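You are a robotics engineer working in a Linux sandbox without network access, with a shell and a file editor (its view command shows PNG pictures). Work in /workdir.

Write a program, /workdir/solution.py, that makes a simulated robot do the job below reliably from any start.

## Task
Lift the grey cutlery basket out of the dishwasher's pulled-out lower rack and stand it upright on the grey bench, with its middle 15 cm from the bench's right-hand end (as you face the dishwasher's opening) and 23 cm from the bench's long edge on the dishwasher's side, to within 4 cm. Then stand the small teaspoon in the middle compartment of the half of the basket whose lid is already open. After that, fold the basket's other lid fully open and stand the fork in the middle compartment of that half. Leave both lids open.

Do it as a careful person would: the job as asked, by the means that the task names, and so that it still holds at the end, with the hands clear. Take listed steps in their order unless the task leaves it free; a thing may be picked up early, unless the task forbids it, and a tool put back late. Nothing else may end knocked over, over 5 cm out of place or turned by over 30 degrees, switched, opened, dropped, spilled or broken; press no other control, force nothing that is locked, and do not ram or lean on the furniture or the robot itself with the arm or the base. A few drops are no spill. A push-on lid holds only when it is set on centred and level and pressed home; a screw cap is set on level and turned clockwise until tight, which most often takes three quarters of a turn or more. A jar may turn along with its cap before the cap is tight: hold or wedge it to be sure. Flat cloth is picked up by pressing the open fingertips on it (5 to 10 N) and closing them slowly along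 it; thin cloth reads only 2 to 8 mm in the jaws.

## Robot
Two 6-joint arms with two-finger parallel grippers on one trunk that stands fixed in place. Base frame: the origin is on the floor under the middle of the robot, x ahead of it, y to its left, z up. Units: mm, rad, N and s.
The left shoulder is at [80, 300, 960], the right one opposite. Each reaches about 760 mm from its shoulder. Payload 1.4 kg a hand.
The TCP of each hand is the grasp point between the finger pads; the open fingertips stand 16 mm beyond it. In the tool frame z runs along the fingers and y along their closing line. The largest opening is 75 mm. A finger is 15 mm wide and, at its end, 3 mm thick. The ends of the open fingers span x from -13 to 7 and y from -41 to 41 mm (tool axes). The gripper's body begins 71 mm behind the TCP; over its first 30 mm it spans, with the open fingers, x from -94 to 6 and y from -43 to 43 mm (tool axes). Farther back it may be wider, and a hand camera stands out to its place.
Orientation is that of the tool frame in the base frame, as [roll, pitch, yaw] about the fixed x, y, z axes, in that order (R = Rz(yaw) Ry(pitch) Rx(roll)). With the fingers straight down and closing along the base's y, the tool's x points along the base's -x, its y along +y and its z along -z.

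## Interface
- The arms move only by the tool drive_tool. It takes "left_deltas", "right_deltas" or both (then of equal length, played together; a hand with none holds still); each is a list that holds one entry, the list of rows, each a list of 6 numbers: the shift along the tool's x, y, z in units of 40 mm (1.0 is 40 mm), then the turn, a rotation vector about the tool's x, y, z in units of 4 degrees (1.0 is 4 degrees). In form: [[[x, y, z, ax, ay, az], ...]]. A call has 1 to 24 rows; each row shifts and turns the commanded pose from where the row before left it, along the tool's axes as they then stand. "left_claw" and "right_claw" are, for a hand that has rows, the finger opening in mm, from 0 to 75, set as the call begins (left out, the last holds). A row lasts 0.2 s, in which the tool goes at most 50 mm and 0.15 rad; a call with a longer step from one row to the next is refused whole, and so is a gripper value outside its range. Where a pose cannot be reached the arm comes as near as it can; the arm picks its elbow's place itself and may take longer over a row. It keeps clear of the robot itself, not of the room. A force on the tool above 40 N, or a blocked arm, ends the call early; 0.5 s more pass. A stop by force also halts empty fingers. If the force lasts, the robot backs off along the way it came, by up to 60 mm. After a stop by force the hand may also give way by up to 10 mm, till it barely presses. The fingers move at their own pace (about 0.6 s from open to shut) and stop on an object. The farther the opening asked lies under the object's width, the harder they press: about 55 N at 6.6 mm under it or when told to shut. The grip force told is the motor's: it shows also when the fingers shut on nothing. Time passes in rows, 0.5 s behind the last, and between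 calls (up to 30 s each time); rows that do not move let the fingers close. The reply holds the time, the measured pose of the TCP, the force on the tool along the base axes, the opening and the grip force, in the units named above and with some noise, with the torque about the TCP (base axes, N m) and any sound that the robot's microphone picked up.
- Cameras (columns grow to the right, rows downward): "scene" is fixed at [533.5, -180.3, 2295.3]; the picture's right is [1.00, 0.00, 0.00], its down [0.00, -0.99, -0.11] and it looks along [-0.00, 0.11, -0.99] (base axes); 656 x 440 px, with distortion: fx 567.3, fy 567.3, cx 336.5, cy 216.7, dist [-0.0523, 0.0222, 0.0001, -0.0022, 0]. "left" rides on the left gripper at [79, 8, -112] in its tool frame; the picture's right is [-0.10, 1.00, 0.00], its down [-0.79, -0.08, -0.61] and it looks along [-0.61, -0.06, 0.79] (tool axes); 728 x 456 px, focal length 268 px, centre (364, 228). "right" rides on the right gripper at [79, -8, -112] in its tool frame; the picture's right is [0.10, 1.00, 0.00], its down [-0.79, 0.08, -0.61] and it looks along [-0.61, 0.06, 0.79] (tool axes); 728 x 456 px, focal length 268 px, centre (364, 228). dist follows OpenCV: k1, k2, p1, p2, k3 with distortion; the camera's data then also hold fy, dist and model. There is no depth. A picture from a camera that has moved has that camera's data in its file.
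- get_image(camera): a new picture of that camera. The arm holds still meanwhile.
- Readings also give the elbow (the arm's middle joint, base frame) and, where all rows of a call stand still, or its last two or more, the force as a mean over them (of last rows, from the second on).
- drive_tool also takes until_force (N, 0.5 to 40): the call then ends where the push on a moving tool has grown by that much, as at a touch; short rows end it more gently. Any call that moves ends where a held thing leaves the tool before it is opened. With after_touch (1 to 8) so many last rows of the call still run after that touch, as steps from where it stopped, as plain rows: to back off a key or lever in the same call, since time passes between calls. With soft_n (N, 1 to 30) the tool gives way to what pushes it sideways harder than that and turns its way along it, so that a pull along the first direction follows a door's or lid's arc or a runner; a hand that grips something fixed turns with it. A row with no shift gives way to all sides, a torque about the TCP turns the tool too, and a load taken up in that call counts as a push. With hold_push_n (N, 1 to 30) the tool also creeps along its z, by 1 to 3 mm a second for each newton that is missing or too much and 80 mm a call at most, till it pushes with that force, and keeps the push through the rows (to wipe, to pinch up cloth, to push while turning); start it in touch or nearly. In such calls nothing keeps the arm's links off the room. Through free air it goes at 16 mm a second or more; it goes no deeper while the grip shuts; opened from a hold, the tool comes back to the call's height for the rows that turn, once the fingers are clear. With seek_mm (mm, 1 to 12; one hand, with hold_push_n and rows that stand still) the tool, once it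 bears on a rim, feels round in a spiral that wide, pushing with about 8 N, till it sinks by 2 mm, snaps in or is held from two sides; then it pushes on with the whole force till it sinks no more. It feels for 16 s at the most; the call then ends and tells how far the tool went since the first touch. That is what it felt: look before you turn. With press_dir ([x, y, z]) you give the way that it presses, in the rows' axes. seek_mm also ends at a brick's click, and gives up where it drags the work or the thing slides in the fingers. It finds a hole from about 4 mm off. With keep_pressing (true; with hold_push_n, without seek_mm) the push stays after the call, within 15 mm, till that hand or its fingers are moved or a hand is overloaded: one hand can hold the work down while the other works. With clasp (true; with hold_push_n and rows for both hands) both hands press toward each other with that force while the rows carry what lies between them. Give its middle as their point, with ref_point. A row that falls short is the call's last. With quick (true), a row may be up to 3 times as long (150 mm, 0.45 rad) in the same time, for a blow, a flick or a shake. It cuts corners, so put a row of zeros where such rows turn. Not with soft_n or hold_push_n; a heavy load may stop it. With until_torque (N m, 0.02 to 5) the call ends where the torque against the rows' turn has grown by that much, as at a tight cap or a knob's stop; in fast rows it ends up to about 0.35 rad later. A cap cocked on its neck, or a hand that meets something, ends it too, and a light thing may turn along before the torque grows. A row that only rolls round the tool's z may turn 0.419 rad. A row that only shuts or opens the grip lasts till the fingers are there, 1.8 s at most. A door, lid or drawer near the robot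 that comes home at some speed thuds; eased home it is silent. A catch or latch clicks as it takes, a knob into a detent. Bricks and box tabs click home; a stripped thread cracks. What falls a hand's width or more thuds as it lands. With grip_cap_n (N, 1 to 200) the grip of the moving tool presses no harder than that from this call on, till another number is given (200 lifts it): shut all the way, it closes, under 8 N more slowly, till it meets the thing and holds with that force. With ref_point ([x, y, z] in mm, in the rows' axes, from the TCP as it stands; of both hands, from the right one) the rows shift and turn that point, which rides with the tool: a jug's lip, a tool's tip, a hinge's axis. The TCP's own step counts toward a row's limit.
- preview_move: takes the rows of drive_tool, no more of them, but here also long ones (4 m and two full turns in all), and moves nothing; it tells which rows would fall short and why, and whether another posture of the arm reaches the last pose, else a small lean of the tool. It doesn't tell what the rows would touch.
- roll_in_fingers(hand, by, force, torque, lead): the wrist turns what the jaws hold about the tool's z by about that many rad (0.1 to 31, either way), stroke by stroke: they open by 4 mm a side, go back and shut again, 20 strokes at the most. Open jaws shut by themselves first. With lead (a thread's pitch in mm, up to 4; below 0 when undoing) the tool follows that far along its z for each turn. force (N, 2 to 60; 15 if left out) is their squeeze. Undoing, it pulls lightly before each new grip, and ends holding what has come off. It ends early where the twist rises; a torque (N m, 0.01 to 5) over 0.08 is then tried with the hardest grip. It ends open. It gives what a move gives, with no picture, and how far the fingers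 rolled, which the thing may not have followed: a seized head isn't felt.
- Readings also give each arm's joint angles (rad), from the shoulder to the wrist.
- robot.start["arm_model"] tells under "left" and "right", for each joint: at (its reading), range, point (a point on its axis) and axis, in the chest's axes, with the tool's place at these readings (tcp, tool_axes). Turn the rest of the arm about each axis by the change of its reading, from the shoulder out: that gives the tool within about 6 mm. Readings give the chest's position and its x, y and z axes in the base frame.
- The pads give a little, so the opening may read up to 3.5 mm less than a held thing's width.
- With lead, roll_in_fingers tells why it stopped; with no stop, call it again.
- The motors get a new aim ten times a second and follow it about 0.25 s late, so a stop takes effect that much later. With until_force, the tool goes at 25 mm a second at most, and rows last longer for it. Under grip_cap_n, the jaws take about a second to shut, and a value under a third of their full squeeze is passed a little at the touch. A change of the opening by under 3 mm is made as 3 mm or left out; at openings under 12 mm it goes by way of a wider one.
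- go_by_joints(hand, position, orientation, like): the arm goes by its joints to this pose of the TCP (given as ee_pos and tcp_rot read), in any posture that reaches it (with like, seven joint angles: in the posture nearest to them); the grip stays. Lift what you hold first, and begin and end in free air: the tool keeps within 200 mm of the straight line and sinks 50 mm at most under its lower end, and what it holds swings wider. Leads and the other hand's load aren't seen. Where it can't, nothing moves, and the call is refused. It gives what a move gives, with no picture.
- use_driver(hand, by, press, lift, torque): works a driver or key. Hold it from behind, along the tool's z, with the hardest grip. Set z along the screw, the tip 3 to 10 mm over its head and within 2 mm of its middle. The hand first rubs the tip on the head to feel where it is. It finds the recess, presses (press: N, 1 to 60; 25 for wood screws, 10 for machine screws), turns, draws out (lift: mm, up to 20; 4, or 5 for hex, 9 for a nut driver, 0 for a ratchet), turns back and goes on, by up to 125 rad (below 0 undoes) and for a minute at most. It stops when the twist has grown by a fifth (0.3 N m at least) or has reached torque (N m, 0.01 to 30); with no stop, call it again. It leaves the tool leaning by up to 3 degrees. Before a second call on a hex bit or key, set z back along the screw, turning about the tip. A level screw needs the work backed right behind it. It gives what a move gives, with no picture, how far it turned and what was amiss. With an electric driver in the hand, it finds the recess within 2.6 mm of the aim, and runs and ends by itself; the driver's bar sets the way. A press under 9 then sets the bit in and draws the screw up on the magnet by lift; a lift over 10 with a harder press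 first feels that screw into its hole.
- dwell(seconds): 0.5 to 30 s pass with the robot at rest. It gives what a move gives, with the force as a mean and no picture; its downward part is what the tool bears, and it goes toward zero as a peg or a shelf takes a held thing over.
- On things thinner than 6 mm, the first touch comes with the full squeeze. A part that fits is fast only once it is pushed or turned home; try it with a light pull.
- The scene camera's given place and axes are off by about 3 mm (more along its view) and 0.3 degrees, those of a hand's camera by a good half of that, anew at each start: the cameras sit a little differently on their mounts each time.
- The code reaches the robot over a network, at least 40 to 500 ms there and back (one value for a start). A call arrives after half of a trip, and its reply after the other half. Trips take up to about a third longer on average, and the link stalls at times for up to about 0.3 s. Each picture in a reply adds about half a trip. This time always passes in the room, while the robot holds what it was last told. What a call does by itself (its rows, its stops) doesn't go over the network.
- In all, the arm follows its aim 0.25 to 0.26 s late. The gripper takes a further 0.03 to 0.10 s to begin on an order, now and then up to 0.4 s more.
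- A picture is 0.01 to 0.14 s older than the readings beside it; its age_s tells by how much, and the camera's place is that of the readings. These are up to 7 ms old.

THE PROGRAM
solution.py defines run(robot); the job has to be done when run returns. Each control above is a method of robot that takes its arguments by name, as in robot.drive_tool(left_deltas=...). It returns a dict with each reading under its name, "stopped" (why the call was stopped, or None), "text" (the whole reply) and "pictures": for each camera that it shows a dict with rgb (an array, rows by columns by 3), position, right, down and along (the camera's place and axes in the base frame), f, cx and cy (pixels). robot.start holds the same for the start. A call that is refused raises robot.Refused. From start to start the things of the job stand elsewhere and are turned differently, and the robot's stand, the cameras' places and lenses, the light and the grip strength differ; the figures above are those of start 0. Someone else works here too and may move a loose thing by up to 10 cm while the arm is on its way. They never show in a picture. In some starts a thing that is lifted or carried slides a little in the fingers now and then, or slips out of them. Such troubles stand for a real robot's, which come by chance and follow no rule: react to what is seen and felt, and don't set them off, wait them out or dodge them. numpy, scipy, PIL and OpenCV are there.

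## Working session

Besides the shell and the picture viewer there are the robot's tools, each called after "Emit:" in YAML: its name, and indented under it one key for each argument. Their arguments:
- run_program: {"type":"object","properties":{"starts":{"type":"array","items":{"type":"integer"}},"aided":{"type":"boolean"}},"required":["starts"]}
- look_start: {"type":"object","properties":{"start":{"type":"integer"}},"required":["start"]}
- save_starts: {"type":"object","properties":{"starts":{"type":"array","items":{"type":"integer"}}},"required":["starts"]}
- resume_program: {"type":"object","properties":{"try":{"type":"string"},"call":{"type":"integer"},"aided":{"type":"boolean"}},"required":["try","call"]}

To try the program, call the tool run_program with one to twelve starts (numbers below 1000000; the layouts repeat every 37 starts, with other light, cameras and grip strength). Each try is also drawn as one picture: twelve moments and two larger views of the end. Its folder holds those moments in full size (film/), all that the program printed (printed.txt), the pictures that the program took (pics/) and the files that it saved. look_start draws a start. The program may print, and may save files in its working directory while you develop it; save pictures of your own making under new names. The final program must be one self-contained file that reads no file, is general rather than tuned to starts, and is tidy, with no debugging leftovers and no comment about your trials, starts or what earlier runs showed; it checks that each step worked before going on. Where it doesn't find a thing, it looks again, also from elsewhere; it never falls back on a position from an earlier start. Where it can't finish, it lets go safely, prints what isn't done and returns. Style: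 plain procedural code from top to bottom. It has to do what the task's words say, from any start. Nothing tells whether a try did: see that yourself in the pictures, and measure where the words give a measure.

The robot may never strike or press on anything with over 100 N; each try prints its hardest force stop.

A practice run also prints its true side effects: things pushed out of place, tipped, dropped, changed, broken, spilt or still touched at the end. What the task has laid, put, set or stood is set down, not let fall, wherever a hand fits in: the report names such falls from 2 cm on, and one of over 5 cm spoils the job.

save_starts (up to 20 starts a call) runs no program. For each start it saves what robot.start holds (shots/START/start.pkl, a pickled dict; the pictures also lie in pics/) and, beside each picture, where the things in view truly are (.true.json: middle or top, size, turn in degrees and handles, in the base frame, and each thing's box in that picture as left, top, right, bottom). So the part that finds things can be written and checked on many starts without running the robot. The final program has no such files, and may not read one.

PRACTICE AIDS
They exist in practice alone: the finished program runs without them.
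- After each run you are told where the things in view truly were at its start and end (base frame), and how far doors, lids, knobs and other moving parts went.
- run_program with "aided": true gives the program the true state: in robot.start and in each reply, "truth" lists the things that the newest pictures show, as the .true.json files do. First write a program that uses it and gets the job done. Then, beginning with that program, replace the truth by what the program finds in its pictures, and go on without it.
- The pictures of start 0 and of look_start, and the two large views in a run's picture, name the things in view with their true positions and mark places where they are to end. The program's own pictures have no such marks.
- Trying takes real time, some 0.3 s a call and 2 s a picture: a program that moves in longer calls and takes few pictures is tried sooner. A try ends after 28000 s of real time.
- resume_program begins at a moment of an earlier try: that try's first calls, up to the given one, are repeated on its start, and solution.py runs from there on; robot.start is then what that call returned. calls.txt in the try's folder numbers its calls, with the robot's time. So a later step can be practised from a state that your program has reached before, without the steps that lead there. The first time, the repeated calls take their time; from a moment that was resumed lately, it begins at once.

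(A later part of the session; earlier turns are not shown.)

```bash
cd /workdir && cat parts/40_motion* parts/45_looking*
```

```text
# ---------------------------------------------------------------- moving

def read_pose(hand):
    return pose_of(NOW[hand + '_ee_pos'], Rotation.from_euler('xyz', NOW[hand + '_tcp_rot']).as_matrix())


def read_joints(hand):
    q = joints_for(hand, read_pose(hand))
    return q if np.isfinite(q).all() else np.delete(NOW[hand + '_joint angles'], 2)


def true_tool(hand, q):
    return tool_at(hand, q + ARM[hand]['offset'])


def joints_to_reach(hand, poses):
    return joints_for(hand, poses) - ARM[hand]['offset']


def tool_now(hand):
    return true_tool(hand, read_joints(hand))


def tool_aimed(hand):
    return true_tool(hand, ARM[hand]['aim'])


def rest_where_it_is(hand):
    ARM[hand].update(sent=read_pose(hand), aim=read_joints(hand), bias=np.zeros(6), lean=np.zeros(6))


def drive(hand, way, claw=None, **options):
    """Plays sets of joint angles as rows, with allowances for sag and friction."""
    arm = ARM[hand]
    if claw is not None:
        arm['claw'], options[hand + '_claw'] = claw, float(claw)
    rows = []
    for q in way:
        arm['lean'] = np.where(np.abs(q - arm['aim']) > 0.001, np.sign(q - arm['aim']), arm['lean'])
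        command = np.clip(q + arm['bias'] + FRICTION * arm['lean'], JOINT_LOW + 0.002, JOINT_HIGH - 0.002)
        for pose in between(arm['sent'], tool_at(hand, command), 45, 0.14):
            move = inv(arm['sent']) @ pose
            rows.append(np.r_[move[:3, 3] / 40, spin_vector(move[:3, :3]) / (4 * DEG)].tolist())
            arm['sent'] = pose
        arm['aim'] = q
    for first in range(0, len(rows), 24):
        NOW.update(WORLD['robot'].drive_tool(**{hand + '_deltas': [rows[first:first + 24]]}, **options))
        if NOW['stopped'] or 'out of reach' in NOW['text']:
            rest_where_it_is(hand)
            arm['trail'] += list(way[:norm(way - arm['aim'], axis=1).argmin()])
            raise Setback('the %s arm was stopped: %s' % (hand, NOW['stopped'] or 'out of reach'))
    arm['trail'] += list(way)


def apart(first, second, lever):
    """How far two poses differ; a turn counts as much as it moves the lever's end."""
    miss = inv(first) @ second
    return max(norm(miss[:3, 3]), lever * norm(spin_vector(miss[:3, :3])))


def settle(hand, within):
    """Leads the soft arm on till its readings are at the aim, unless it presses on something."""
    arm = ARM[hand]
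    for _ in range(4):
        if apart(tool_aimed(hand), tool_now(hand), 100) < within or norm(NOW[hand + '_force']) > 22:
            return
        error = arm['aim'] - read_joints(hand)
        arm['lean'] = np.where(np.abs(error) > 0.0015, np.sign(error), arm['lean'])
        arm['bias'] = np.clip(arm['bias'] + 0.9 * error, -0.1, 0.1)
        drive(hand, [arm['aim']])


def glide(hand, poses, step=25.0, within=2.0, claw=None):
    """Moves the tool in straight lines through the poses."""
    stops = [tool_aimed(hand)] + list(np.reshape(poses, (-1, 4, 4)))
    way = joints_to_reach(hand, np.concatenate([between(a, b, step) for a, b in zip(stops, stops[1:])]))
    if not np.isfinite(way).all() or (way < JOINT_LOW - 0.03).any() or (way > JOINT_HIGH + 0.03).any():
        raise Setback('the %s arm cannot follow the line' % hand)
    drive(hand, way, claw)
    if within:
        settle(hand, within)


def travel(hand, goal, within=3.0, claw=None):
    """Goes through free air to a tool pose or to a set of joint angles."""
    goal = goal if np.ndim(goal) == 1 else joints_to_reach(hand, goal)
    vias = route(hand, ARM[hand]['aim'], goal) if np.isfinite(goal).all() else None
    if vias is None:
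        raise Setback('the %s arm finds no free way' % hand)
    stops = [ARM[hand]['aim']] + vias
    if not ARM[hand]['holds']:
        ARM[hand]['trail'] = stops[:1]
    drive(hand, np.concatenate([joint_way(a, b, 55) for a, b in zip(stops, stops[1:])]), claw)
    if apart(ARM[hand]['sent'], read_pose(hand), 400) > 18:
        rest_where_it_is(hand)
        raise Setback('the %s arm has not come where it was sent' % hand)
    if within:
        settle(hand, within)


def set_claw(hand, claw, **options):
    drive(hand, [ARM[hand]['aim']] * 3, claw, **options)
    return NOW[hand + '_opening']


def park(hand):
    parked = PARKED - [WORLD['aside'], 0, 0, 0, 0, 0]
    if np.abs(ARM[hand]['aim'] - parked).max() > 0.02:
        travel(hand, parked, within=None)
        ARM[hand]['trail'] = []


def lag(hand):
    """How far the tool stays above its aim."""
    return tool_now(hand)[2, 3] - tool_aimed(hand)[2, 3]


def sink_to_touch(hand, most, expected=np.inf, firmly=5.0):
    """Lowers the hand till it no longer follows its aim and a push from below is felt.

    At first, and well above the height at which the tool is expected to stop, it may be only friction that holds it.
    """
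    likely, force = min(tool_now(hand)[2, 3] - 4, expected + 7), NOW[hand + '_force'][2]
    for _ in range(int(most / 4)):
        before = lag(hand)
        glide(hand, shifted(tool_aimed(hand), [0, 0, -4]), within=None)
        felt = tool_now(hand)[2, 3] < likely and NOW[hand + '_force'][2] > 2.6
        if lag(hand) > (min(max(firmly, before + 2.6), 3 * firmly + 1) if felt else 18) or NOW[hand + '_force'][2] > force + 15:
            return
    raise Setback('the %s hand meets nothing below it' % hand)


def check_grip(hand, name):
    """Gives the step up if the jaws are not as wide as the thing; cutlery on its edge is put up with only after several setbacks."""
    least, most = (8, 26) if name == 'basket' else (ON_EDGE if WORLD['setbacks'] < 5 else EMPTY, 18)
    if not least < NOW[hand + '_opening'] < most:
        raise Setback('the %s hand does not hold the %s: it is %.1f mm open' % (hand, name, NOW[hand + '_opening']))


def note_hold(hand, name, grip):
    """Notes what the hand holds, and how: grip is the tool's pose in the thing's frame."""
    ARM[hand].update(holds=name, grip=grip, load=carried(name, grip))


def take_hold(hand, name, grip):
    set_claw(hand, 0)
    check_grip(hand, name)
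    note_hold(hand, name, grip)
    ARM[hand].update(approach=ARM[hand]['trail'], trail=[ARM[hand]['aim']])


def let_go(hand, claw):
    """Stops pressing, then opens the hand."""
    ARM[hand].update(aim=read_joints(hand), lean=np.zeros(6))
    drive(hand, [ARM[hand]['aim']] * 2)
    ARM[hand].update(holds=None, load=NO_LOAD, trail=[])
    set_claw(hand, claw)


def held_pose(hand):
    return tool_now(hand) @ inv(ARM[hand]['grip'])


def retrace(hand, keep):
    """Takes the arm back along its trail, of which so many places are kept."""
    trail = ARM[hand]['trail']
    if keep < len(trail):
        drive(hand, trail[keep - 1:][::-1])
        ARM[hand]['trail'] = trail[:keep]


def come_free(hand):
    """Puts back what the hand still holds, and draws the hand back till it has room."""
    arm, stopped = ARM[hand], NOW.get('stopped')
    if arm['holds'] and set_claw(hand, 0) > EMPTY:
        heights = tool_at(hand, np.array(arm['trail']))[:, 2, 3]
        retrace(hand, np.argmax(heights >= min(heights[0] + 35, heights.max())) + 1)
        sink_to_touch(hand, 90, heights[0])
        let_go(hand, 45)
        arm['trail'] = arm['approach']
    arm.update(holds=None, load=NO_LOAD)
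    if arm['trail']:
        trail = np.array(arm['trail'] + [arm['aim']])
        gaps = clearance(hand, trail, obstacles(hand), max(arm['claw'], 28))
        if gaps[-1] < 10 and arm['claw'] < 28:
            set_claw(hand, 28)
        away = norm(tool_at(hand, trail)[:, :3, 3] - read_pose(hand)[:3, 3], axis=1) >= 30 * bool(stopped)
        roomy = np.flatnonzero(away & (gaps > 25))
        retrace(hand, roomy[-1] + 1 if len(roomy) else gaps.argmax() + 1)
    arm['trail'] = []


def other(hand):
    return 'left' if hand == 'right' else 'right'
# ---------------------------------------------------------------- looking

def calibrate(hand):
    """Fits the offsets of the arm's joints to all that its camera has seen of the room's edges."""
    arm = ARM[hand]
    q, seen, weight = (np.array(column) for column in zip(*arm['sightings']))

    def misfit(offset):
        twist = spin_vector(seen @ tool_at(hand, q + offset)[:, :3, :3].transpose(0, 2, 1))
        stray = tool_at(hand, AT_WORK + offset)[:3, 3] - tool_at(hand, AT_WORK)[:3, 3]
        return np.r_[(weight @ twist[..., None]).ravel(), offset / OFFSET_SPREAD, stray / 6]
    arm['offset'] = least_squares(misfit, arm['offset'], loss='soft_l1', f_scale=1.5).x


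def look(hand):
    """A picture from the hand's camera; it also improves the arm's calibration, unless the arm is loaded."""
    arm = ARM[hand]
    cam = camera_of(WORLD['robot'].get_image(camera=hand), hand)
    read = cam['pose'] @ inv(arm['mount'])
    q = joints_for(hand, read)
    hide_hand(cam, read, NOW[hand + '_opening'])
    cam['pose'] = true_tool(hand, q) @ arm['mount']
    if not len(arm['load']):
        twist, doubt = camera_twist(cam, room_yaws())
        weight = inv(np.linalg.cholesky(doubt + np.eye(3) * (0.25 * DEG) ** 2))
        arm['sightings'].append((q, spin(twist) @ true_tool(hand, q)[:3, :3], weight))
        calibrate(hand)
    cam['pose'] = true_tool(hand, q) @ arm['mount']
    return cam


def room_yaws():
    return [heading(WORLD[name][:, 0]) for name in ('washer', 'bench')]


def look_from(hand, eye, points, near):
    """Takes a picture of the points from about the given place, in a posture not far from the near one."""
    mount, random, count = ARM[hand]['mount'], np.random.default_rng(len(ARM[hand]['sightings'])), 6000
    eyes = eye + random.normal(size=(count, 3)) * random.uniform(10, 90, (count, 1))
    way = unit(points.mean(0) - eyes)
    rot = pointing(heading(way.T), -np.arcsin(way[:, 2]), random.uniform(-np.pi, np.pi, count)) @ turn(1, random.uniform(0.1, 0.4, count))
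    poses = pose_of(eyes - rot @ mount[:3, 3], rot)
    x, y, z = np.moveaxis((points - eyes[:, None]) @ rot @ mount[:3, :3], -1, 0)
    outside = np.maximum(np.maximum(np.abs(x / z) - 1.1, np.abs(y / z + 0.47) - 0.3), 0).max(1)
    q = joints_to_reach(hand, poses)
    cost = norm(eyes - eye, axis=1) / 50 + norm(q - near, axis=1) + 50 * outside + 100 * (joint_room(q) < 4 * DEG)
    likely = np.argsort(cost)[:500]
    room = ease(hand, poses[likely, None], obstacles(hand), ARM[hand]['claw'], ARM[hand]['load'])
    if room.max() < 15:
        raise Setback('the %s arm finds no place to look from' % hand)
    travel(hand, poses[likely[np.argmin(cost[likely] + np.maximum(35 - room, 0) / 6 + 100 * (room < 15))]], within=None)
    return look(hand)


def scene_picture():
    cam = camera_of(WORLD['robot'].get_image(camera='scene'), 'scene')
    cam['pose'] = WORLD.setdefault('scene camera', cam['pose'])
    return cam


def look_from_above():
    """A picture from the scene camera, with both arms out of the way."""
    for hand in SIDE:
        park(hand)
    return scene_picture()


def survey():
    """Finds the dishwasher, the bench and the basket, and squares the scene camera with them."""
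    for _ in range(3):
        cam = look_from_above()
        for squared in (False, True):
            found = find_dishwasher(cam)
            bench = find_bench(cam, found[0]) if found else None
            if bench is None:
                break
            WORLD.update(washer=found[0], basket=found[1], bench=bench)
            if squared:
                return
            cam['pose'][:3, :3] = spin(camera_twist(cam, room_yaws())[0]) @ cam['pose'][:3, :3]
    raise Setback('the dishwasher, the basket or the bench is not in sight')


def spot_basket(cam):
    """Takes the basket's place from the scene camera's picture; tells whether it showed it."""
    for floor in (BENCH_TOP, RACK_FLOOR):
        for handle in teal_bars(cam, HANDLE, floor):
            basket = fit_basket(cam, facing(handle, 0, WORLD['basket'][:3, 0]), FROM_ABOVE) if floor_under(handle[:3, 3]) == floor else None
            if basket is not None:
                WORLD['basket'] = upright(basket[:3, 3], heading(basket[:, 0]))
                return True
    return False


def floor_under(place):
    """The height at which a basket would stand at the place; None over the dishwasher's door."""
    x, y, _ = apply(inv(WORLD['washer']), place)
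    return BENCH_TOP if abs(x) > 300 or y > 138 else RACK_FLOOR if y < -40 else None


def find_basket():
    """Finds the basket from above, in the rack or on the bench; if it does not show, the arms are parked differently."""
    for _ in range(4):
        if spot_basket(look_from_above()):
            return
        WORLD['aside'] = 65 * DEG - WORLD['aside']
    raise Setback('the basket is not to be seen standing anywhere')


def note_basket(cam):
    """Takes the basket's pose from a hand's picture; tells whether it showed the basket about where it should be."""
    found = fit_basket(cam, WORLD['basket'], [14, 14, 10, 0.004, 0.004, 0.02])
    print('basket seen', None if found is None else (found - WORLD['basket'])[:3, 3], np.array(getattr(fit_basket, 'info', [0])[:3]) * [100, 100, 1])  #D
    if found is None or norm((found - WORLD['basket'])[:2, 3]) > 35:
        return False
    WORLD['basket'] = found
    return True


def handle_in_view(hand, poses):
    """Whether the hand's camera has most of the basket's handle broadside before it from each of the tool poses."""
    basket = inv(poses @ ARM[hand]['mount']) @ WORLD['basket']
    points = apply_each(basket, HANDLE)
    x, y, z = np.moveaxis(points, -1, 0)
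    broadside = np.abs(np.sum(unit(points[:, 6]) * basket[:, :3, 1], 1)) < 0.7
    return broadside & (((np.abs(x) < 1.25 * z) & (-0.78 * z < y) & (y < -0.05 * z)).mean(1) > 0.68)


def confirm_basket(cam):
    """Like note_basket; where the basket is not in its place, sees from above where it is, and gives the step up."""
    if not note_basket(cam):
        spot_basket(scene_picture())
        raise Setback('the %s hand does not see the basket where it was' % cam['name'])


def measure_basket(hand, pose, half=None):
    """Measures the basket from the side of one half, with the camera of a hand that is bound for the pose; gives the picture."""
    half = half or np.sign(apply(inv(WORLD['basket']), links(hand, AT_WORK)[1])[0])
    points = [(x, y, z) for x, z in ((0, 215), (half * 75, 128)) for y in (-115, 115)]
    eye = np.array([(200, 0, 300), (240, 50, 260), (180, -50, 370)])[WORLD['setbacks'] % 3] * [half, 1, 1]
    cam = look_from(hand, apply(WORLD['basket'], eye), apply(WORLD['basket'], points), joints_to_reach(hand, pose))
    confirm_basket(cam)
    return cam


def measure_lid(hand, pose, half):
    """Like measure_basket; notes and gives the angle of that half's lid."""
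    cam = measure_basket(hand, pose, half)
    angle, fit = lid_angle(cam, WORLD['basket'], half)
    print('lid', half, angle / DEG, fit)  #D
    if fit < 0.3:
        raise Setback('the lid is not to be seen clearly')
    WORLD['lids'][half] = min(angle, LID_OPEN)
    return angle


def find_piece(name):
    """Looks for the piece on the bench, first from above, then from nearby with a hand's camera; tells whether it is there."""
    def leads(finds):
        return [pose[:3, 3] for merit, kind, pose in sorted(finds, key=lambda find: -find[0] - 0.2 * (find[1] == name)) if merit > 0.11]

    places, tried = leads(find_cutlery(look_from_above(), np.array([330, 0]), 520, 0.1))[:3], []
    places += list(apply(WORLD['bench'], [(x, y, 0) for y in (450, 620, 260, 80) for x in (90, 320)]))
    while places and len(tried) < 14:
        place = places.pop(0)
        if any(norm(place - before) < 40 for before in tried):
            continue
        tried.append(place)
        hand = 'left' if place[1] > -60 else 'right'
        park(other(hand))
        square = place + np.array([(-90, 0, 0), (90, 0, 0), (0, -90, 0), (0, 90, 0)])
        try:
            finds = find_cutlery(look_from(hand, place + [0, 0, 300], square, AT_WORK), place, 200, 6)
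        except Setback:
            continue
        seen = {kind: pose for merit, kind, pose in finds[::-1] if merit > 0.26}
        WORLD['lying'].update({kind: pose for kind, pose in seen.items() if kind == name or kind not in {**WORLD['standing'], **WORLD['lying']}})
        print('find', name, place, [(kind, round(merit, 2), pose[:2, 3].round()) for merit, kind, pose in finds if merit > 0.08])  #D
        if name in seen:
            return True
        places = leads([find for find in finds if find[0] <= 0.26])[:1] + places
    return False
```

```bash
cd /workdir && cat parts/50_basket* parts/55_lids*
```

```text
# ---------------------------------------------------------------- the basket

def basket_goal():
    return apply(WORLD['bench'], [150, 230, 0])


def bar_grips():
    """Tool poses in the basket's frame that pinch the bar from above and below, coming over the shut lid."""
    skew, roll = combinations(np.arange(-60, 61, 5) * DEG, [np.pi / 2, -np.pi / 2])
    grips = backed(pose_of([0, 0, BAR_MIDDLE], pointing(np.pi + skew, 0, roll)), 7)
    balls = hand_balls(45)[16:]
    gaps = box_distance(obstacles(None, skip=('bar',)), apply_each(WORLD['basket'] @ grips, balls[:, :3])) - balls[:, 3]
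    if gaps.min(1).max() < 3:
        raise Setback('the handle of the basket cannot be reached')
    return grips[gaps.min(1) >= 3]


def top_grips():
    """Tool poses in the basket's frame that pinch the sides of the bar from above, beside the lids' tabs."""
    y, slope, roll = combinations([-35, 35], np.arange(50, 131, 10) * DEG, [0, np.pi])
    return pose_of(np.c_[0 * y, y, 203 + 0 * y], pointing(np.pi / 2, slope, roll)) @ pose_of(-FINGERTIP)


def top_marks(stands):
    """Marks for holding the basket from above, by stand, hand and grip."""
    poses = (stands[:, None] @ top_grips()).reshape(-1, 4, 4)
    ways = np.stack([poses, backed(poses, 50)], 1)
    marks = np.stack([ease(hand, ways, around_basket(hand), 50).reshape(len(stands), -1) for hand in SIDE], 1)
    return np.minimum(marks, 30) - 15 * np.abs(top_grips()[:, 1, 2])


def leaning(stands, lean):
    return stands @ pose_of([0, 0, 0], turn(1, -lean))


def righting(stands):
    """How the handle moves when a basket that leans in these poses comes down flat."""
    return (turn(2, heading(stands[..., :3, 0].T).T) - stands[..., :3, :3]) @ [81, 0, BAR_MIDDLE]


def hold_marks(stands, grips, leans=LEANS):
    """Marks for holding the basket where it stands, by stand, hand, grip and how far it leans away from the hand."""
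    leant = leaning(stands[:, None, None], leans)
    poses = leant @ grips[:, None]
    ways = np.stack([shifted(backed(poses, DRAW_BACK), righting(leant)), poses, shifted(poses, [0, 0, 170])], 3).reshape(-1, 3, 4, 4)
    marks = np.stack([ease(hand, ways, around_basket(hand), 45).reshape(len(stands), len(grips), -1) for hand in SIDE], 1)
    return np.minimum(marks, 30) - 6 * np.abs(grips[:, None, 1, 2]) - 60 * leans


def stands_at_goal():
    """For each way the basket may face, its roomiest pose at the goal, and that room."""
    yaws = heading(WORLD['washer'][:, 0]) + np.arange(0, 360, 10) * DEG
    yaw, dx, dy = combinations(yaws, np.arange(-30, 31, 4), np.arange(-30, 31, 4))
    stands = upright(basket_goal() + np.c_[dx, dy, 0 * dx], yaw)
    room = np.minimum(room_to_stand('basket', stands), 1.2 * (36 - np.hypot(dx, dy))).reshape(len(yaws), -1)
    return stands.reshape(len(yaws), -1, 4, 4)[range(len(yaws)), room.argmax(1)], room.max(1)


def prospects(stand):
    """A mark for how well the rest of the job can be done with the basket standing so."""
    shut, opened = {'basket': stand}, {'basket': stand, 'lids': BOTH_OPEN}
    standing = [max(supposing(opened, plan_standing, hand, name, end_grips(name)[0])[0] for hand in SIDE) for name in CUTLERY]
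    return min(supposing(shut, plan_lid, 1)[0], 2.5 * min(standing))


def plan_stand():
    """The basket's pose at the goal that leaves the most room for setting it down and for the rest of the job."""
    grips = bar_grips()
    stands, room = stands_at_goal()
    here, there = hold_marks(WORLD['basket'][None], grips, LEANS[:1]), hold_marks(stands, grips)
    worth = np.minimum(room, np.maximum(np.minimum(here, there).max((1, 2, 3)), 0) + 10)
    judged = []
    while worth.argmax() not in judged:
        judged.append(worth.argmax())
        worth[judged[-1]] = min(worth.max(), prospects(stands[judged[-1]]))
    print('stand', stands[worth.argmax()][:3, 3], heading(stands[worth.argmax()][:, 0]) / DEG, 'worth', worth.max(), room[worth.argmax()], len(judged))  #D
    return stands[worth.argmax()]


def level_way(hand, start, stand, grip):
    """Tool poses that carry the basket level from the start to above the stand on the roomiest of many bows, or None."""
    ways = bows(start, shifted(stand @ grip, [0, 0, start[2, 3] - BENCH_TOP - BAR_MIDDLE]), 400, [105, 105, 45, 0.6])
    marks = ease(hand, ways[:, ::-3], around_basket(hand), 14, carried('basket', shifted(grip, [0, 0, SAG])))
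    return ways[np.argmax(np.minimum(marks, 35) - np.linspace(0, 8, len(ways)))] if marks.max() > 4 else None


def plan_carry():
    """The hand, the grip and the basket's pose for setting it down: at its stand, or where it can be taken on from above."""
    grips, direct = bar_grips(), WORLD['stand'][None]
    here = hold_marks(WORLD['basket'][None], grips, LEANS[:1])
    x, y, yaw = combinations(np.arange(100, 520, 40), np.arange(130, 620, 40), np.arange(0, 360, 20) * DEG)
    others = WORLD['bench'] @ upright(np.c_[x, y, 0 * x], yaw)
    others = others[supposing({'lying': {}}, room_to_stand, 'basket', others) > 20]
    onward = np.minimum(top_marks(others), top_marks(direct)).max((1, 2))
    for stands, most in ((direct, np.array([30])), (others, onward)):
        marks = np.minimum(np.minimum(here, hold_marks(stands, grips)), most[:, None, None, None])
        cost = np.array([apart(stand, WORLD['stand'], 150) / 10 for stand in stands]) + 15 * (room_to_stand('basket', stands) < 20)
        worth = marks - cost[:, None, None, None] - 1000 * (marks < 0)
        for place in zip(*np.unravel_index(np.argsort(-worth, axis=None)[:12], marks.shape)):
            hand, grip, stand = list(SIDE)[place[1]], grips[place[2]], leaning(stands[place[0]], LEANS[place[3]])
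            if marks[place] > 0 and level_way(hand, shifted(WORLD['basket'] @ grip, [0, 0, LIFT]), stand, grip) is not None:
                print('carry', hand, grip[:3, 2] * 57, grip[2, 1], LEANS[place[3]] / DEG, stand[:3, 3], heading(stand[:, 0]) / DEG, marks[place])  #D
                return hand, grip, stand
    raise Setback('there is no way to bring the basket to its place')


def take_basket(hand, grip):
    """Grips the basket by its handle and lifts it."""
    if measure_lid(hand, WORLD['basket'] @ grip, 1) > LID_OPEN / 2:
        raise Setback('a lid stands in the way of the handle')
    viewpoint = WORLD['basket'] @ grip @ pose_of([55, 0, -80])
    if ease(hand, viewpoint[None, None], obstacles(hand), 75)[0] > 15:
        travel(hand, viewpoint, claw=75)
        confirm_basket(look(hand))
    travel(hand, backed(WORLD['basket'] @ grip, 45), claw=45)
    glide(hand, backed(WORLD['basket'] @ grip, 25), within=1.5)
    glide(hand, WORLD['basket'] @ grip, step=10, within=1.5)
    take_hold(hand, 'basket', grip)
    glide(hand, shifted(tool_aimed(hand), [0, 0, LIFT]), step=12, within=None)
    show(hand, 'lifted')  #D
    check_grip(hand, 'basket')


def sight_held_basket(hand):
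    """Sees from above where the basket hangs, and notes that as the hand's grip on it."""
    check_grip(hand, 'basket')
    held = held_pose(hand)
    seen = fit_basket(scene_picture(), held, [15, 15, 2, 0.01, 0.01, 0.1])
    if seen is not None:
        miss = (seen - held)[:3] @ [0, 0, BAR_MIDDLE, 1] * [1, 1, 0]
        print('held miss', miss, (heading(seen[:, 0]) - heading(held[:, 0])) / DEG)  #D
        twist = turn(2, heading(seen[:, 0]) - heading(held[:, 0]))
        note_hold(hand, 'basket', inv(pose_of(held[:3, 3] + miss, twist @ held[:3, :3])) @ tool_now(hand))


def set_basket_down(hand, stand):
    """Carries the basket to the stand, lowers it there and draws the hand back."""
    way = level_way(hand, tool_aimed(hand), stand, ARM[hand]['grip'])
    if way is None:
        raise Setback('there is no room to carry the basket')
    glide(hand, way, step=20, within=None)
    for height in (205, 190, 130, 75, 30):
        sag = lag(hand)
        glide(hand, shifted(stand @ ARM[hand]['grip'], [0, 0, height - sag]), step=15, within=None)
        show(hand, 'foot miss %s' % (held_pose(hand) - stand)[:3, 3])  #D
        if lag(hand) > max(sag, 0) + 12:
            raise Setback('the basket meets something on its way down')
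        if height in (205, 130):
            sight_held_basket(hand)
    sink_to_touch(hand, 100, firmly=1.5)
    show(hand, 'touch')  #D
    if held_pose(hand)[2, 3] > BENCH_TOP + 35:
        raise Setback('the basket rests on something other than the bench')
    WORLD['basket'] = upright(stand[:3, 3], heading(stand[:, 0]))
    glide(hand, shifted(tool_aimed(hand), righting(stand)), step=4, within=None)
    show(hand, 'righted')  #D
    let_go(hand, 36)
    show(hand, 'let go')  #D
    glide(hand, backed(tool_aimed(hand), DRAW_BACK), step=12, within=None)


def plan_shift():
    """The hand, the top grip and the basket's poses for bringing it low over the bench to its stand, or part of the way."""
    spread = min(apart(WORLD['basket'], WORLD['stand'], 150) / 200, 1) * np.array([70, 70, 0, 0.4])
    ways, plans = bows(WORLD['basket'], WORLD['stand'], 500, spread), []
    room = room_to_stand('basket', shifted(ways, [0, 0, HOP]).reshape(-1, 4, 4)).reshape(len(ways), -1)
    roomy = np.minimum(room, 20).mean(1) + np.minimum(room.min(1), 20) - np.linspace(0, 6, len(ways))
    for k in np.argsort(-roomy)[:8]:
        so_far = np.minimum.accumulate(top_marks(np.concatenate([[WORLD['basket']], ways[k]])))[1:]
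        marks = np.minimum(so_far, 100 * (room_to_stand('basket', ways[k])[:, None, None] + 3))
        worth = marks + whim(marks.shape) + roomy[k] + 25 * np.arange(len(marks))[:, None, None] - 2000 * (marks < 0)
        last, side, grip = np.unravel_index(worth.argmax(), worth.shape)
        plans.append((worth.max(), marks[last, side, grip], list(SIDE)[side], top_grips()[grip], ways[k, :last + 1]))
    _, mark, hand, grip, way = max(plans, key=lambda plan: plan[0])
    print('shift', len(way), len(ways[0]), mark, hand, apply(grip, FINGERTIP), grip[:3, 2], 'room', room.min(1).max())  #D
    if mark < 0:
        raise Setback('there is no way to bring the basket to its place')
    return hand, grip, way


def shift_basket():
    """Takes the basket by its handle from above and brings it toward its stand."""
    hand, grip, way = plan_shift()
    from_above = WORLD['basket']
    measure_basket(hand, backed(from_above @ grip, 45))
    way = shifted(way, (WORLD['basket'] - from_above)[:3, 3])
    travel(hand, backed(WORLD['basket'] @ grip, 50), claw=50)
    glide(hand, backed(WORLD['basket'] @ grip, 28), step=12, within=1.5)
    glide(hand, WORLD['basket'] @ grip, step=8, within=None)
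    show(hand, 'at bar')  #D
    if lag(hand) > 7:
        raise Setback('the %s hand does not come round the handle' % hand)
    take_hold(hand, 'basket', grip)
    show(hand, 'holds')  #D
    glide(hand, shifted(tool_aimed(hand), [0, 0, HOP]), step=8)
    show(hand, 'hop')  #D
    for part in np.array_split(shifted(way, [0, 0, HOP]), 1 + len(way) // 6):
        glide(hand, part @ grip, step=12, within=None)
        show(hand, 'carried')  #D
        if apart(tool_aimed(hand), tool_now(hand), 100) > 20:
            raise Setback('the basket meets something on its way')
        settle(hand, 3)
    check_grip(hand, 'basket')
    glide(hand, shifted(way[-1] @ grip, [0, 0, 15]), step=8, within=None)
    sink_to_touch(hand, 60, firmly=1.5)
    show(hand, 'touch')  #D
    WORLD['basket'] = way[-1]
    let_go(hand, 45)
    glide(hand, backed(tool_aimed(hand), 50), step=12, within=None)


def place_basket():
    """Sees to it that the basket stands at its goal."""
    for _ in range(5):
        find_basket()
        print('basket off by', (WORLD['basket'][:3, 3] - basket_goal()))  #D
        if WORLD['basket'][2, 3] > BENCH_TOP + 40:
            WORLD['stand'] = supposing({'lying': {}}, plan_stand)
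            hand, grip, stand = plan_carry()
            for name in list(WORLD['lying']):
                make_room(name, upright(stand[:3, 3], heading(stand[:, 0])))
            take_basket(hand, grip)
            set_basket_down(hand, stand)
        elif apart(WORLD['basket'], WORLD['stand'], 110) > 15 + 5 * WORLD['setbacks'] or norm((WORLD['basket'][:3, 3] - basket_goal())[:2]) > 35:
            shift_basket()
        else:
            return
    raise Setback('the basket does not stand at its place')
# ---------------------------------------------------------------- the lids

def plan_lid(half, count=3000):
    """The mark, hand and tool poses of the best way for shut fingers to come under the lid's tab and sweep it open."""
    random, basket, start = np.random.default_rng(0), WORLD['basket'], WORLD['lids'][half]
    skew, pitch, roll = random.uniform([-1.2, 0, -np.pi], [1.2, 0.6, np.pi], (count, 3)).T
    rot = basket[:3, :3] @ pointing(np.pi * (half > 0) + skew, pitch, roll)
    tips = [apply(hinge(basket, half, start), [[TAB_END + 22, 0, -26], [TAB_END - 5, 0, -24], [TAB_END - 5, 0, 8]])]
    tips += [apply(hinge(basket, half, angle), [[LID_WIDTH + 1, 0, 0]]) for angle in np.linspace(min(start + 0.3, LID_OPEN), LID_OPEN, 6)]
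    tips += [apply(hinge(basket, half, LID_OPEN), [[TAB_END, 0, -45]])]
    ways = pose_of(np.vstack(tips) - (rot @ FINGERTIP)[:, None], rot[:, None])
    options = []
    for hand in SIDE:
        marks = ease(hand, ways[:, [0, 1, 5, -2, -1]], around_basket(hand), 0)
        able = np.flatnonzero(marks > 0)
        if len(able):
            close = supposing({'lids': BOTH_OPEN}, obstacles, hand)
            marks[able] = np.minimum(marks[able], 4 * ease(hand, ways[able][:, [1, 3, 5, -2]], close, 0, tips=False))
        choice = np.argmax(np.minimum(marks, 30) - 30 * pitch - 8 * np.maximum(np.cos(roll), 0) - 15 * np.abs(skew) - 100 * (marks < 5))
        options.append((marks[choice] - 4 * abs(skew[choice]) - 100 * (marks[choice] < 0), hand, ways[choice]))
    return max(options, key=lambda option: option[0])


def open_lid(half):
    """Sees to it that the lid of the half stands fully open."""
    for _ in range(3):
        place_basket()
        mark, hand, way = plan_lid(half)
        if measure_lid(hand, way[-1], half) > LID_OPEN - 7 * DEG:
            return
        mark, sweeper, way = plan_lid(half)
        print('lid plan', mark, sweeper, (inv(WORLD['basket']) @ way[0])[:3, 2] * 57)  #D
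        if mark < -20:
            raise Setback('the lid is out of reach')
        if sweeper == hand:
            set_claw(hand, 0)
            travel(hand, way[0], within=1.5)
            glide(hand, way[1], step=8, within=1.5)
            glide(hand, way[2:-1], step=6, within=None)
            show(hand, 'swept')  #D
            WORLD['lids'][half] = LID_OPEN
            glide(hand, way[-1], step=12, within=None)
    raise Setback('the lid is not fully open')
```

```bash
cd /workdir && cat parts/60_cutlery* parts/90_run* dev/log_tail.py dev/mk.sh dev/t106.py dev/t107.py
```

```text
# ---------------------------------------------------------------- the cutlery

def piece_grips(places, slopes):
    """Tool poses in a lying piece's frame, with the fingertips and nothing else on the bench at places along it.

    The fingers point toward the head and down by the slopes.
    """
    place, slope, roll = combinations(places, np.array(slopes) * DEG, [np.pi, 0])
    grips = pose_of(np.c_[place, 0 * place, 7 * np.abs(np.cos(slope))], pointing(0 * slope, slope, roll)) @ pose_of(-FINGERTIP)
    balls = hand_balls(0)[16:]
    return grips[(apply_each(grips, balls[:, :3])[..., 2] - balls[:, 3] - 0.08 * norm(balls[:, :3] - FINGERTIP, axis=1)).min(1) > 0]


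def end_grips(name):
    """Grips near the handle's end, from which the piece can be lowered into the basket."""
    return piece_grips(END_GRIPS[name], [56, 48, 64, 74])


def relay_grips(name):
    """Grips for laying the piece elsewhere."""
    return piece_grips(RELAY_GRIPS[name], [48, 56, 64, 74, 82, 90, 98, 106, 116, 124, 132])


def head_of(name):
    return CUTLERY[name][-1] * [1, 0, 1]


def pick_marks(hand, name, places, grips):
    """Marks for taking or laying the piece at each place with each grip; at a pinch the fingers may push the other piece aside."""
    poses, skip = (places[:, None] @ grips).reshape(-1, 4, 4), CUTLERY if WORLD['setbacks'] > 3 else [name]
    return ease(hand, raised(poses, (-12, 40, 90)), obstacles(hand, skip=('bench', *skip)), 50).reshape(len(places), -1)


def poised(name, poses):
    """Tool poses from which the piece goes into the basket: over its half's rim, well away from lid and handle."""
    return shifted(poses, WORLD['basket'][:3, :3] @ [25 * HALF[name], 0, 150])


def plan_standing(hand, name, grip, rounds=3):
    """The mark and the tool's pose in the basket's frame at which the piece, so gripped, stands best in its compartment.

    A try tells how the piece leans and is turned, and where its head is; each round scatters new tries round the best ones.
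    The head is aimed at the outer part of the compartment, because it tends to droop inward in the fingers.
    It counts against a pose if the hand's camera does not see the piece or the basket's handle on the way.
    """
    random, boxes, load = np.random.default_rng(0), obstacles(hand, skip=('bench',)), carried(name, grip)
    low, high = np.array([[-0.35, -0.35, -3.5, 46, -10, 7], [0.35, 0.35, 3.5, 58, 10, 17]])
    tries = random.uniform(low, high, (2500, 6))
    for done in range(rounds + 1):
        rot = spin(tries[:, :3] * [1, 1, 0]) @ turn(2, tries[:, 2]) @ turn(1, np.pi / 2)
        poses = WORLD['basket'] @ pose_of(tries[:, 3:] * [HALF[name], 1, 1] - rot @ head_of(name), rot) @ grip
        ways = np.concatenate([raised(poses, range(0, 126, 25)), poised(name, poses[:, None])], 1) if done else poses[:, None]
        marks = ease(hand, ways, boxes, 24, load) - 5 * ~handle_in_view(hand, poised(name, poses)) - 3 * (grip[2, 0] < 0)
        best = np.argsort(10 * np.square(tries[:, :2]).sum(1) - 0.15 * tries[:, 3] + 0.2 * tries[:, 5] - marks)[:8]
        scatter = random.normal(size=(12, 8, 6)) * np.linspace(0, 0.8 ** done, 12)[:, None, None] * [0.08, 0.08, 0.25, 4, 5, 3]
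        tries = np.clip(tries[best] + scatter, low, high).reshape(-1, 6)
    return marks[best[0]], inv(WORLD['basket']) @ poses[best[0]]


def standing_options(name):
    """(mark, hand, grip) for the ways to stand the piece in the basket that are about as good as the best, which is first."""
    options = [(plan_standing(hand, name, grip)[0], hand, grip) for hand in SIDE for grip in end_grips(name)]
    options.sort(key=lambda option: -option[0])
    return [option for option in options if option[0] > min(options[0][0] - 1.5, 9)]


def sight_held_piece(hand):
    """Looks how the piece sits in the hand, and notes that if it shows clearly; gives the picture."""
    name, grip = ARM[hand]['holds'], ARM[hand]['grip']
    check_grip(hand, name)
    cam = look(hand)
    tool = cam['pose'] @ inv(ARM[hand]['mount'])
    pose, strength = track_piece(cam, name, tool @ inv(grip), apply(grip, FINGERTIP), [7, 1.5, 0.5, 0.01, 0.004, 0.025])
    change = inv(tool @ inv(grip)) @ pose  #D
    print('in hand', round(float(strength), 2), change[:3, 3], spin_vector(change[:3, :3]) / DEG)  #D
    if strength > 0.4:
        note_hold(hand, name, inv(pose) @ tool)
    return cam


def pick_up(hand, name, hold, skew=np.eye(4)):
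    """Takes the piece from the bench."""
    park(other(hand))
    lying, grip = WORLD['lying'][name], skew @ hold
    over = shifted(lying @ grip, [0, 0, 70])
    set_claw(hand, 75)
    cam = look_from(hand, (over @ ARM[hand]['mount'])[:3, 3], apply(lying, CUTLERY[name][[0, -1]] * [1.1, 0, 1]), joints_to_reach(hand, over))
    finds = [pose for merit, kind, pose in find_cutlery(cam, lying[:3, 3], 130, 7) if kind == name and merit > 0.22]
    if not finds:
        del WORLD['lying'][name]
        raise Setback('the %s is not where it was' % name)
    WORLD['lying'][name] = lying = finds[0]
    print(name, 'seen', lying[:3, 3], heading(lying[:, 0]) / DEG)  #D
    if pick_marks(hand, name, lying[None], grip[None]).max() < 0:
        raise Setback('the %s cannot be taken that way' % name)
    travel(hand, shifted(lying @ grip, [0, 0, 45]), claw=50)
    glide(hand, shifted(lying @ grip, [0, 0, 24]), step=12, within=1.5)
    lying, strength = track_piece(look(hand), name, WORLD['lying'].pop(name), np.zeros(3), [4, 3, 1.5, 1e-3, 1e-3, 0.03])
    print(name, 'tracked', lying[:3, 3], heading(lying[:, 0]) / DEG, strength)  #D
    if strength < 0.06:
        raise Setback('the %s is not where it was' % name)
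    glide(hand, shifted(lying @ grip, [0, 0, 14]), step=12, within=1.5)
    sink_to_touch(hand, 48, BENCH_TOP + grip[2, 3])
    show(hand, 'touch')  #D
    take_hold(hand, name, hold)
    print('sits', (inv(lying) @ tool_now(hand))[:3, 3], grip[:3, 3], NOW[hand + '_opening'])  #D
    glide(hand, shifted(tool_aimed(hand), [0, 0, 80]), step=12)
    sight_held_piece(hand)


def lay_down(hand, place):
    name, pose = ARM[hand]['holds'], place @ ARM[hand]['grip']
    travel(hand, shifted(pose, [0, 0, 60]))
    glide(hand, shifted(pose, [0, 0, 22]), step=12)
    check_grip(hand, name)
    sink_to_touch(hand, 60, pose[2, 3])
    let_go(hand, 40)
    WORLD['lying'][name] = place
    glide(hand, shifted(tool_aimed(hand), [0, 0, 70]), step=15, within=None)


def taking_marks(hand, name):
    """For each relay grip, the best mark for taking the piece where it lies, and the skew at which the hand comes for it.

    The closing fingers turn the piece by that skew and may roll it over, so a skew never gets a good mark.
    """
    lying, grips, angles = WORLD['lying'][name], relay_grips(name), np.arange(-45, 46, 15)[:, None]
    tips = (grips @ pose_of(FINGERTIP))[:, :3, 3]
    skews = upright(tips, angles * DEG) @ pose_of(-tips)
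    marks = pick_marks(hand, name, lying[None], (skews @ grips).reshape(-1, 4, 4)).reshape(len(angles), -1)
    room = room_to_stand(name, lying @ skews.reshape(-1, 4, 4)).reshape(marks.shape)
    marks = np.minimum(marks, np.where(angles, 11, 36)) - 0.1 * np.abs(angles) - np.maximum(min(room_to_stand(name, lying[None])[0], 5) - room, 0)
    return marks.max(0), skews[marks.argmax(0), range(len(grips))]


def best_relay(name, places, ready):
    """The mark, hand, grip, skew and place for laying the piece at one of the places; ready marks each for what follows."""
    lying, grips, plans = WORLD['lying'][name], relay_grips(name), []
    awkward = 8 * np.abs(grips[:, 0, 2]) + 3 * ((grips @ pose_of(FINGERTIP))[:, 0, 3] > -40) + whim(len(grips))
    for hand in SIDE:
        taking, skews = taking_marks(hand, name)
        laying = np.minimum(pick_marks(hand, name, places, grips), 36)
        marks = np.minimum(np.minimum(taking, laying), ready[:, None])
        worth = marks + 0.3 * (taking + laying) + 0.7 * np.minimum(ready, 50)[:, None] - awkward - 100 * (marks < 3)
        place, grip = np.unravel_index(np.argmax(worth - 0.02 * norm(places[:, None, :3, 3] - lying[:3, 3], axis=2)), worth.shape)
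        plans.append((marks[place, grip], hand, grips[grip], skews[grip], places[place]))
    return max(plans, key=lambda plan: plan[0])


def free_places(name, step, turn_step):
    """Poses on the bench with room for the piece."""
    x, y, yaw = combinations(np.arange(60, 480, step), np.arange(60, 700, step), np.arange(0, 360, turn_step) * DEG)
    places = WORLD['bench'] @ upright(np.c_[x, y, 0 * x], yaw)
    return places[room_to_stand(name, places) > 36]


def ready_places(name, options):
    """The places from which one of the options takes the piece most easily, and their marks."""
    places = free_places(name, 15, 5)
    marks = np.max([pick_marks(hand, name, places, grip[None])[:, 0] for _, hand, grip in options[:3]], 0)
    best = np.argsort(-marks)[:150]
    return places[best], marks[best]


def plan_relay(name, places, ready):
    """Like best_relay; where no grip will do for that, for a place on the way."""
    direct = best_relay(name, places, ready)
    if direct[0] > min(10, 0.5 * ready.max()):
        return direct
    midway, grips = free_places(name, 60, 30), relay_grips(name)
    onward = [np.minimum(pick_marks(hand, name, midway, grips), np.minimum(pick_marks(hand, name, places, grips), ready[:, None]).max(0))
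              for hand in SIDE]
    return max(direct, best_relay(name, midway, np.max(onward, (0, 2)) - 4), key=lambda plan: plan[0])


def make_room(name, first_stand):
    """Lays the piece elsewhere if the basket would be set down on it, or would make it hard to take."""
    later = {'basket': WORLD['stand'], 'lids': BOTH_OPEN, 'standing': {'teaspoon': -1} if name == 'fork' else {}}
    feet, balls = (inv([first_stand, WORLD['stand']]), np.array([(81, 113, 30)] * 2)), balls_of(name)[:, :3]
    room = box_distance(feet, apply(WORLD['lying'][name], balls)).min()
    now = max(taking_marks(hand, name)[0].max() for hand in SIDE)
    then = max(supposing(later, taking_marks, hand, name)[0].max() for hand in SIDE)
    print('room for', name, now, then, room)  #D
    if room < 12 or then < min(now - 5, 18):
        places = supposing(later, free_places, name, 60, 30)
        ready = np.max([supposing(later, pick_marks, hand, name, places, relay_grips(name)) for hand in SIDE], (0, 2))
        free = np.minimum(room_to_stand(name, places), box_distance(feet, apply_each(places, balls)).min(1))
        mark, hand, grip, skew, place = best_relay(name, places, np.minimum(ready, free) - 10)
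        print('early relay', name, mark, hand, place[:3, 3], heading(place[:, 0]) / DEG, grip[:3, 2], heading(skew[:, 0]) / DEG)  #D
        if mark > (0 if room < 12 else then):
            pick_up(hand, name, grip, skew)
            lay_down(hand, place)
        elif room < 0:
            raise Setback('the %s lies where the basket is to stand' % name)


def poise_piece(hand):
    """Brings the held piece over its compartment; gives the tool's pose in the basket's frame at which it will stand there."""
    name = ARM[hand]['holds']
    within_basket = plan_standing(hand, name, ARM[hand]['grip'])[1]
    measure_basket(hand, poised(name, WORLD['basket'] @ within_basket))
    check_grip(hand, name)
    travel(hand, poised(name, WORLD['basket'] @ within_basket))
    cam = sight_held_piece(hand)
    if handle_in_view(hand, tool_now(hand)[None])[0]:
        confirm_basket(cam)
    mark, within_basket = plan_standing(hand, name, ARM[hand]['grip'], 6)
    print('standing', mark, within_basket[:3, 3])  #D
    if mark < -3:
        raise Setback('the %s does not fit in as it is held' % name)
    travel(hand, poised(name, WORLD['basket'] @ within_basket), within=None)
    glide(hand, shifted(WORLD['basket'] @ within_basket, [0, 0, 135]), step=12)
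    if handle_in_view(hand, tool_now(hand)[None])[0]:
        note_basket(look(hand))
    return within_basket


def foot_in_basket(hand):
    return apply(inv(WORLD['basket']) @ held_pose(hand), head_of(ARM[hand]['holds']))


def lower_piece(hand, pose):
    """Lowers the held piece, head first, till it stands on the floor of its compartment."""
    name = ARM[hand]['holds']
    for height in (125, 90, 50, 15):
        glide(hand, shifted(pose, [0, 0, height]), step=10, within=1.5 if height > 50 else None)
        show(hand, 'foot %s' % foot_in_basket(hand))  #D
        if lag(hand) > 12:
            raise Setback('the %s meets something on its way in' % name)
    sink_to_touch(hand, 56, pose[2, 3])
    show(hand, 'touch %s' % foot_in_basket(hand))  #D
    if (np.abs(foot_in_basket(hand) - [41 * HALF[name], 0, 7]) > [38, 28, 19]).any():
        raise Setback('the %s is not on the floor of its compartment' % name)


def put_in_basket(hand):
    """Stands the held piece in its compartment; if it slips out while its head is still above the walls, it is looked for."""
    name = ARM[hand]['holds']
    within_basket = poise_piece(hand)
    pose = WORLD['basket'] @ within_basket
    check_grip(hand, name)
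    try:
        lower_piece(hand, pose)
    except Setback:
        if NOW[hand + '_opening'] > EMPTY and 'left the tool' not in str(NOW['stopped']):
            raise
        print('The %s slipped out of the fingers on its way into the compartment.' % name)
        show(hand, 'slipped %s' % foot_in_basket(hand))  #D
    inside = foot_in_basket(hand)[2] < 80
    let_go(hand, 24)
    glide(hand, shifted(pose, [0, 0, 125]), step=10, within=None)
    if inside or not find_piece(name):
        WORLD['standing'][name] = HALF[name]


def stand_piece(name):
    """Sees to it that the piece stands in the middle compartment of its half."""
    relaid = False
    for _ in range(4):
        if name in WORLD['standing']:
            return
        if name not in WORLD['lying'] and not find_piece(name):
            raise Setback('the %s is not to be seen on the bench' % name)
        place_basket()
        options = standing_options(name)
        marks = np.minimum([pick_marks(hand, name, WORLD['lying'][name][None], grip[None]).max() for _, hand, grip in options], 30)
        print(name, 'options', ' '.join('%.0f%s%.0f/%.0f%s' % (m, h[0], np.arcsin(-g[2, 2]) / DEG, apply(g, FINGERTIP)[0], 'u' if g[2, 0] < 0 else '') for m, h, g in options), np.array(marks))  #D
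        able = marks > (3 if relaid else 12)
        if able.any():
            _, hand, grip = options[np.argmax(marks + 2 * np.array([option[0] for option in options]) + whim(len(options)) + 100 * able)]
            pick_up(hand, name, grip)
            put_in_basket(hand)
        else:
            mark, hand, grip, skew, place = plan_relay(name, *ready_places(name, options))
            print('relay', name, mark, hand, place[:3, 3], heading(place[:, 0]) / DEG, grip[:3, 2], heading(skew[:, 0]) / DEG)  #D
            if mark < 0:
                del WORLD['lying'][name]
                raise Setback('the %s is out of reach' % name)
            pick_up(hand, name, grip, skew)
            lay_down(hand, place)
            relaid = True
    raise Setback('the %s is not in the basket' % name)
# ---------------------------------------------------------------- the job

def get_bearings():
    """Surveys the room, calibrates both arms, and notes where the cutlery lies."""
    survey()
    for hand in SIDE:
        look(hand)
    for name in CUTLERY:
        if name not in WORLD['lying']:
            find_piece(name)


def check_the_end():
    """Makes sure that the lids are still open and the basket in its place."""
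    for half in (1, -1):
        open_lid(half)
    place_basket()


def recover():
    for hand in SIDE:
        for _ in range(3):
            try:
                come_free(hand)
                break
            except Exception as trouble:
                print('While coming free:', trouble)


def attempt(step, *args):
    """Runs a step, and after a setback again; tells whether it was done."""
    for setbacks in range(10):
        WORLD['setbacks'] = setbacks
        try:
            step(*args)
            return True
        except Exception as trouble:
            print('Setback:', trouble)
            _note(trouble)  #D
            recover()
    return False


def run(robot):
    NOW.update(robot.start)
    WORLD.update(robot=robot, aside=0, lying={}, standing={}, lids={1: 0, -1: LID_OPEN})
    for hand in SIDE:
        mount = inv(read_pose(hand)) @ camera_of(robot.start, hand)['pose']
        ARM[hand] = {'offset': np.zeros(6), 'sightings': [], 'mount': mount, 'claw': 75, 'holds': None, 'load': NO_LOAD, 'trail': []}
        rest_where_it_is(hand)
    steps = [('find the dishwasher, the basket and the bench', get_bearings),
             ('stand the basket on the bench', place_basket),
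             ('see that the first lid is open', open_lid, -1),
             ('stand the teaspoon in the basket', stand_piece, 'teaspoon'),
             ('open the second lid', open_lid, 1),
             ('stand the fork in the basket', stand_piece, 'fork'),
             ('check the result', check_the_end)]
    while steps and attempt(*steps[0][1:]):
        steps.pop(0)
    for hand in SIDE:
        attempt(park, hand)
    print('Not done: ' + '; '.join(step[0] for step in steps) if steps else 'Done.')


# ---- development only
import pickle as _pickle, traceback as _tb
np.set_printoptions(precision=1, suppress=True, linewidth=170)
_LOG = []
class _Spy:
    def __init__(s, robot): s.r = robot; s.start = robot.start; s.Refused = robot.Refused; s.n = 0
    def __getattr__(s, name):
        def call(**k):
            r = getattr(s.r, name)(**k); s.n += 1
            import copy, sys
            f = sys._getframe(1); where = []
            while f and f.f_code.co_name != 'run': where.append(f.f_code.co_name); f = f.f_back
            _LOG.append(dict(n=s.n, call=name, args=k, reply=r, now={a: b for a, b in NOW.items() if a not in ('pictures', 'truth')}, arm=copy.deepcopy(ARM), world=copy.deepcopy({a: b for a, b in WORLD.items() if a != 'robot'}), where=where[::-1]))
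            return r
        return call
def show(hand, tag=''):
    T, A = tool_now(hand), tool_aimed(hand)
    print(len(_LOG), tag, hand[0], 't', NOW['t'], 'p', T[:3, 3], 'err', T[:3, 3] - A[:3, 3], spin_vector(T[:3, :3] @ A[:3, :3].T) / DEG, 'F', NOW[hand + '_force'], 'open', NOW[hand + '_opening'])
_SEEN = []
def _note(trouble):
    print('   at call', len(_LOG), 't', NOW['t'], [f.name for f in _tb.extract_tb(trouble.__traceback__)][1:])
    _SEEN.append(str(trouble)[:32])
    if not isinstance(trouble, (Setback, WORLD['robot'].Refused)) or _SEEN.count(_SEEN[-1]) >= 5: raise trouble
_run = run
def run(robot):
    try: _run(_Spy(robot))
    except Exception: print(_tb.format_exc())
    finally: _pickle.dump((robot.start, _LOG), open('log.pkl', 'wb'))
#!/bin/bash
# mk.sh [extra files]: development build
cd /workdir; python3 - "$@" <<'P'
import glob,sys
open('solution.py','w').write('\n\n\n'.join(open(f).read().strip('\n') for f in sorted(glob.glob('parts/[0-9]*.py'))+sys.argv[1:]+['dev/log_tail.py'])+'\n')
P
python3 -m py_compile solution.py
from load import *
import os
# survey on saved starts
todo=sorted(map(int,os.listdir('shots'))) if len(sys.argv)<2 or sys.argv[1] in('a','b') else list(map(int,sys.argv[1:]))
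if sys.argv[1:]==['a']: todo=todo[::2]
if sys.argv[1:]==['b']: todo=todo[1::2]
for s in todo:
    st,t=shot(s);p=st['pictures']['scene'];cam=camera_of(st,'scene');WORLD.clear();NOW.update(st);t0=time.time()
    msg='';
    for squared in (False,True):
        found=find_dishwasher(cam);bench=find_bench(cam,found[0]) if found else None
        if bench is None: msg='FAIL %s %s'%(squared,'washer' if not found else 'bench');break
        WORLD.update(washer=found[0],basket=found[1],bench=bench)
        if not squared: cam['pose'][:3,:3]=spin(camera_twist(cam,room_yaws())[0])@cam['pose'][:3,:3]
    if not msg:
        b=shot(s%37)[1]['cutlery basket'];B=t.get('loading bench') or shot(s%37)[1]['loading bench'];T=upright(B['top'],(B['yaw']+180)*DEG)
        goal=apply(T,[-820+150,-365+230,0])
        eb=WORLD['basket'][:2,3]-b['centre'][:2];eg=(basket_goal()-goal)[:2]
        w=apply(inv(upright(b['centre'],(b['yaw']+180)*DEG)),WORLD['washer'][:3,3])[:2]
        msg='basket %s yaw %.1f goal %s rel %s benchyaw %.1f washer %s %.1f'%(eb,wrapd(heading(WORLD['basket'][:,0])/DEG-b['yaw']),eg,eg-eb,wrapd(heading(WORLD['bench'][:,0])/DEG-B['yaw']-180),w,wrapd(heading(WORLD['washer'][:,0])/DEG-b['yaw']-180))
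        if norm(eb)>20 or norm(eg-eb)>12: msg='BAD '+msg
    print(s,s%37,np.round(p['position']),round(p['f']),msg,'%.1fs'%(time.time()-t0),flush=True)
from load import *
ims=[]
for s in map(int,sys.argv[1:]):
    st,t=shot(s);NOW.update(st);c=camera_of(st,'scene');im=bgr(c['rgb'],1)
    f=find_dishwasher(c)
    if f:
        draw_basket(im,c,f[1]);B=find_bench(c,f[0])
        draw(im,c,apply(f[0],[[-90,0,1020],[90,0,1020]]),(0,255,255))
        if B is not None: draw(im,c,apply(B,[[1600,0,0],[0,0,0],[0,730,0],[1600,730,0]]))
    cv2.putText(im,str(s),(4,14),0,.5,(0,255,255));ims.append(im)
cv2.imwrite('view/a.png',grid(ims,2))
```

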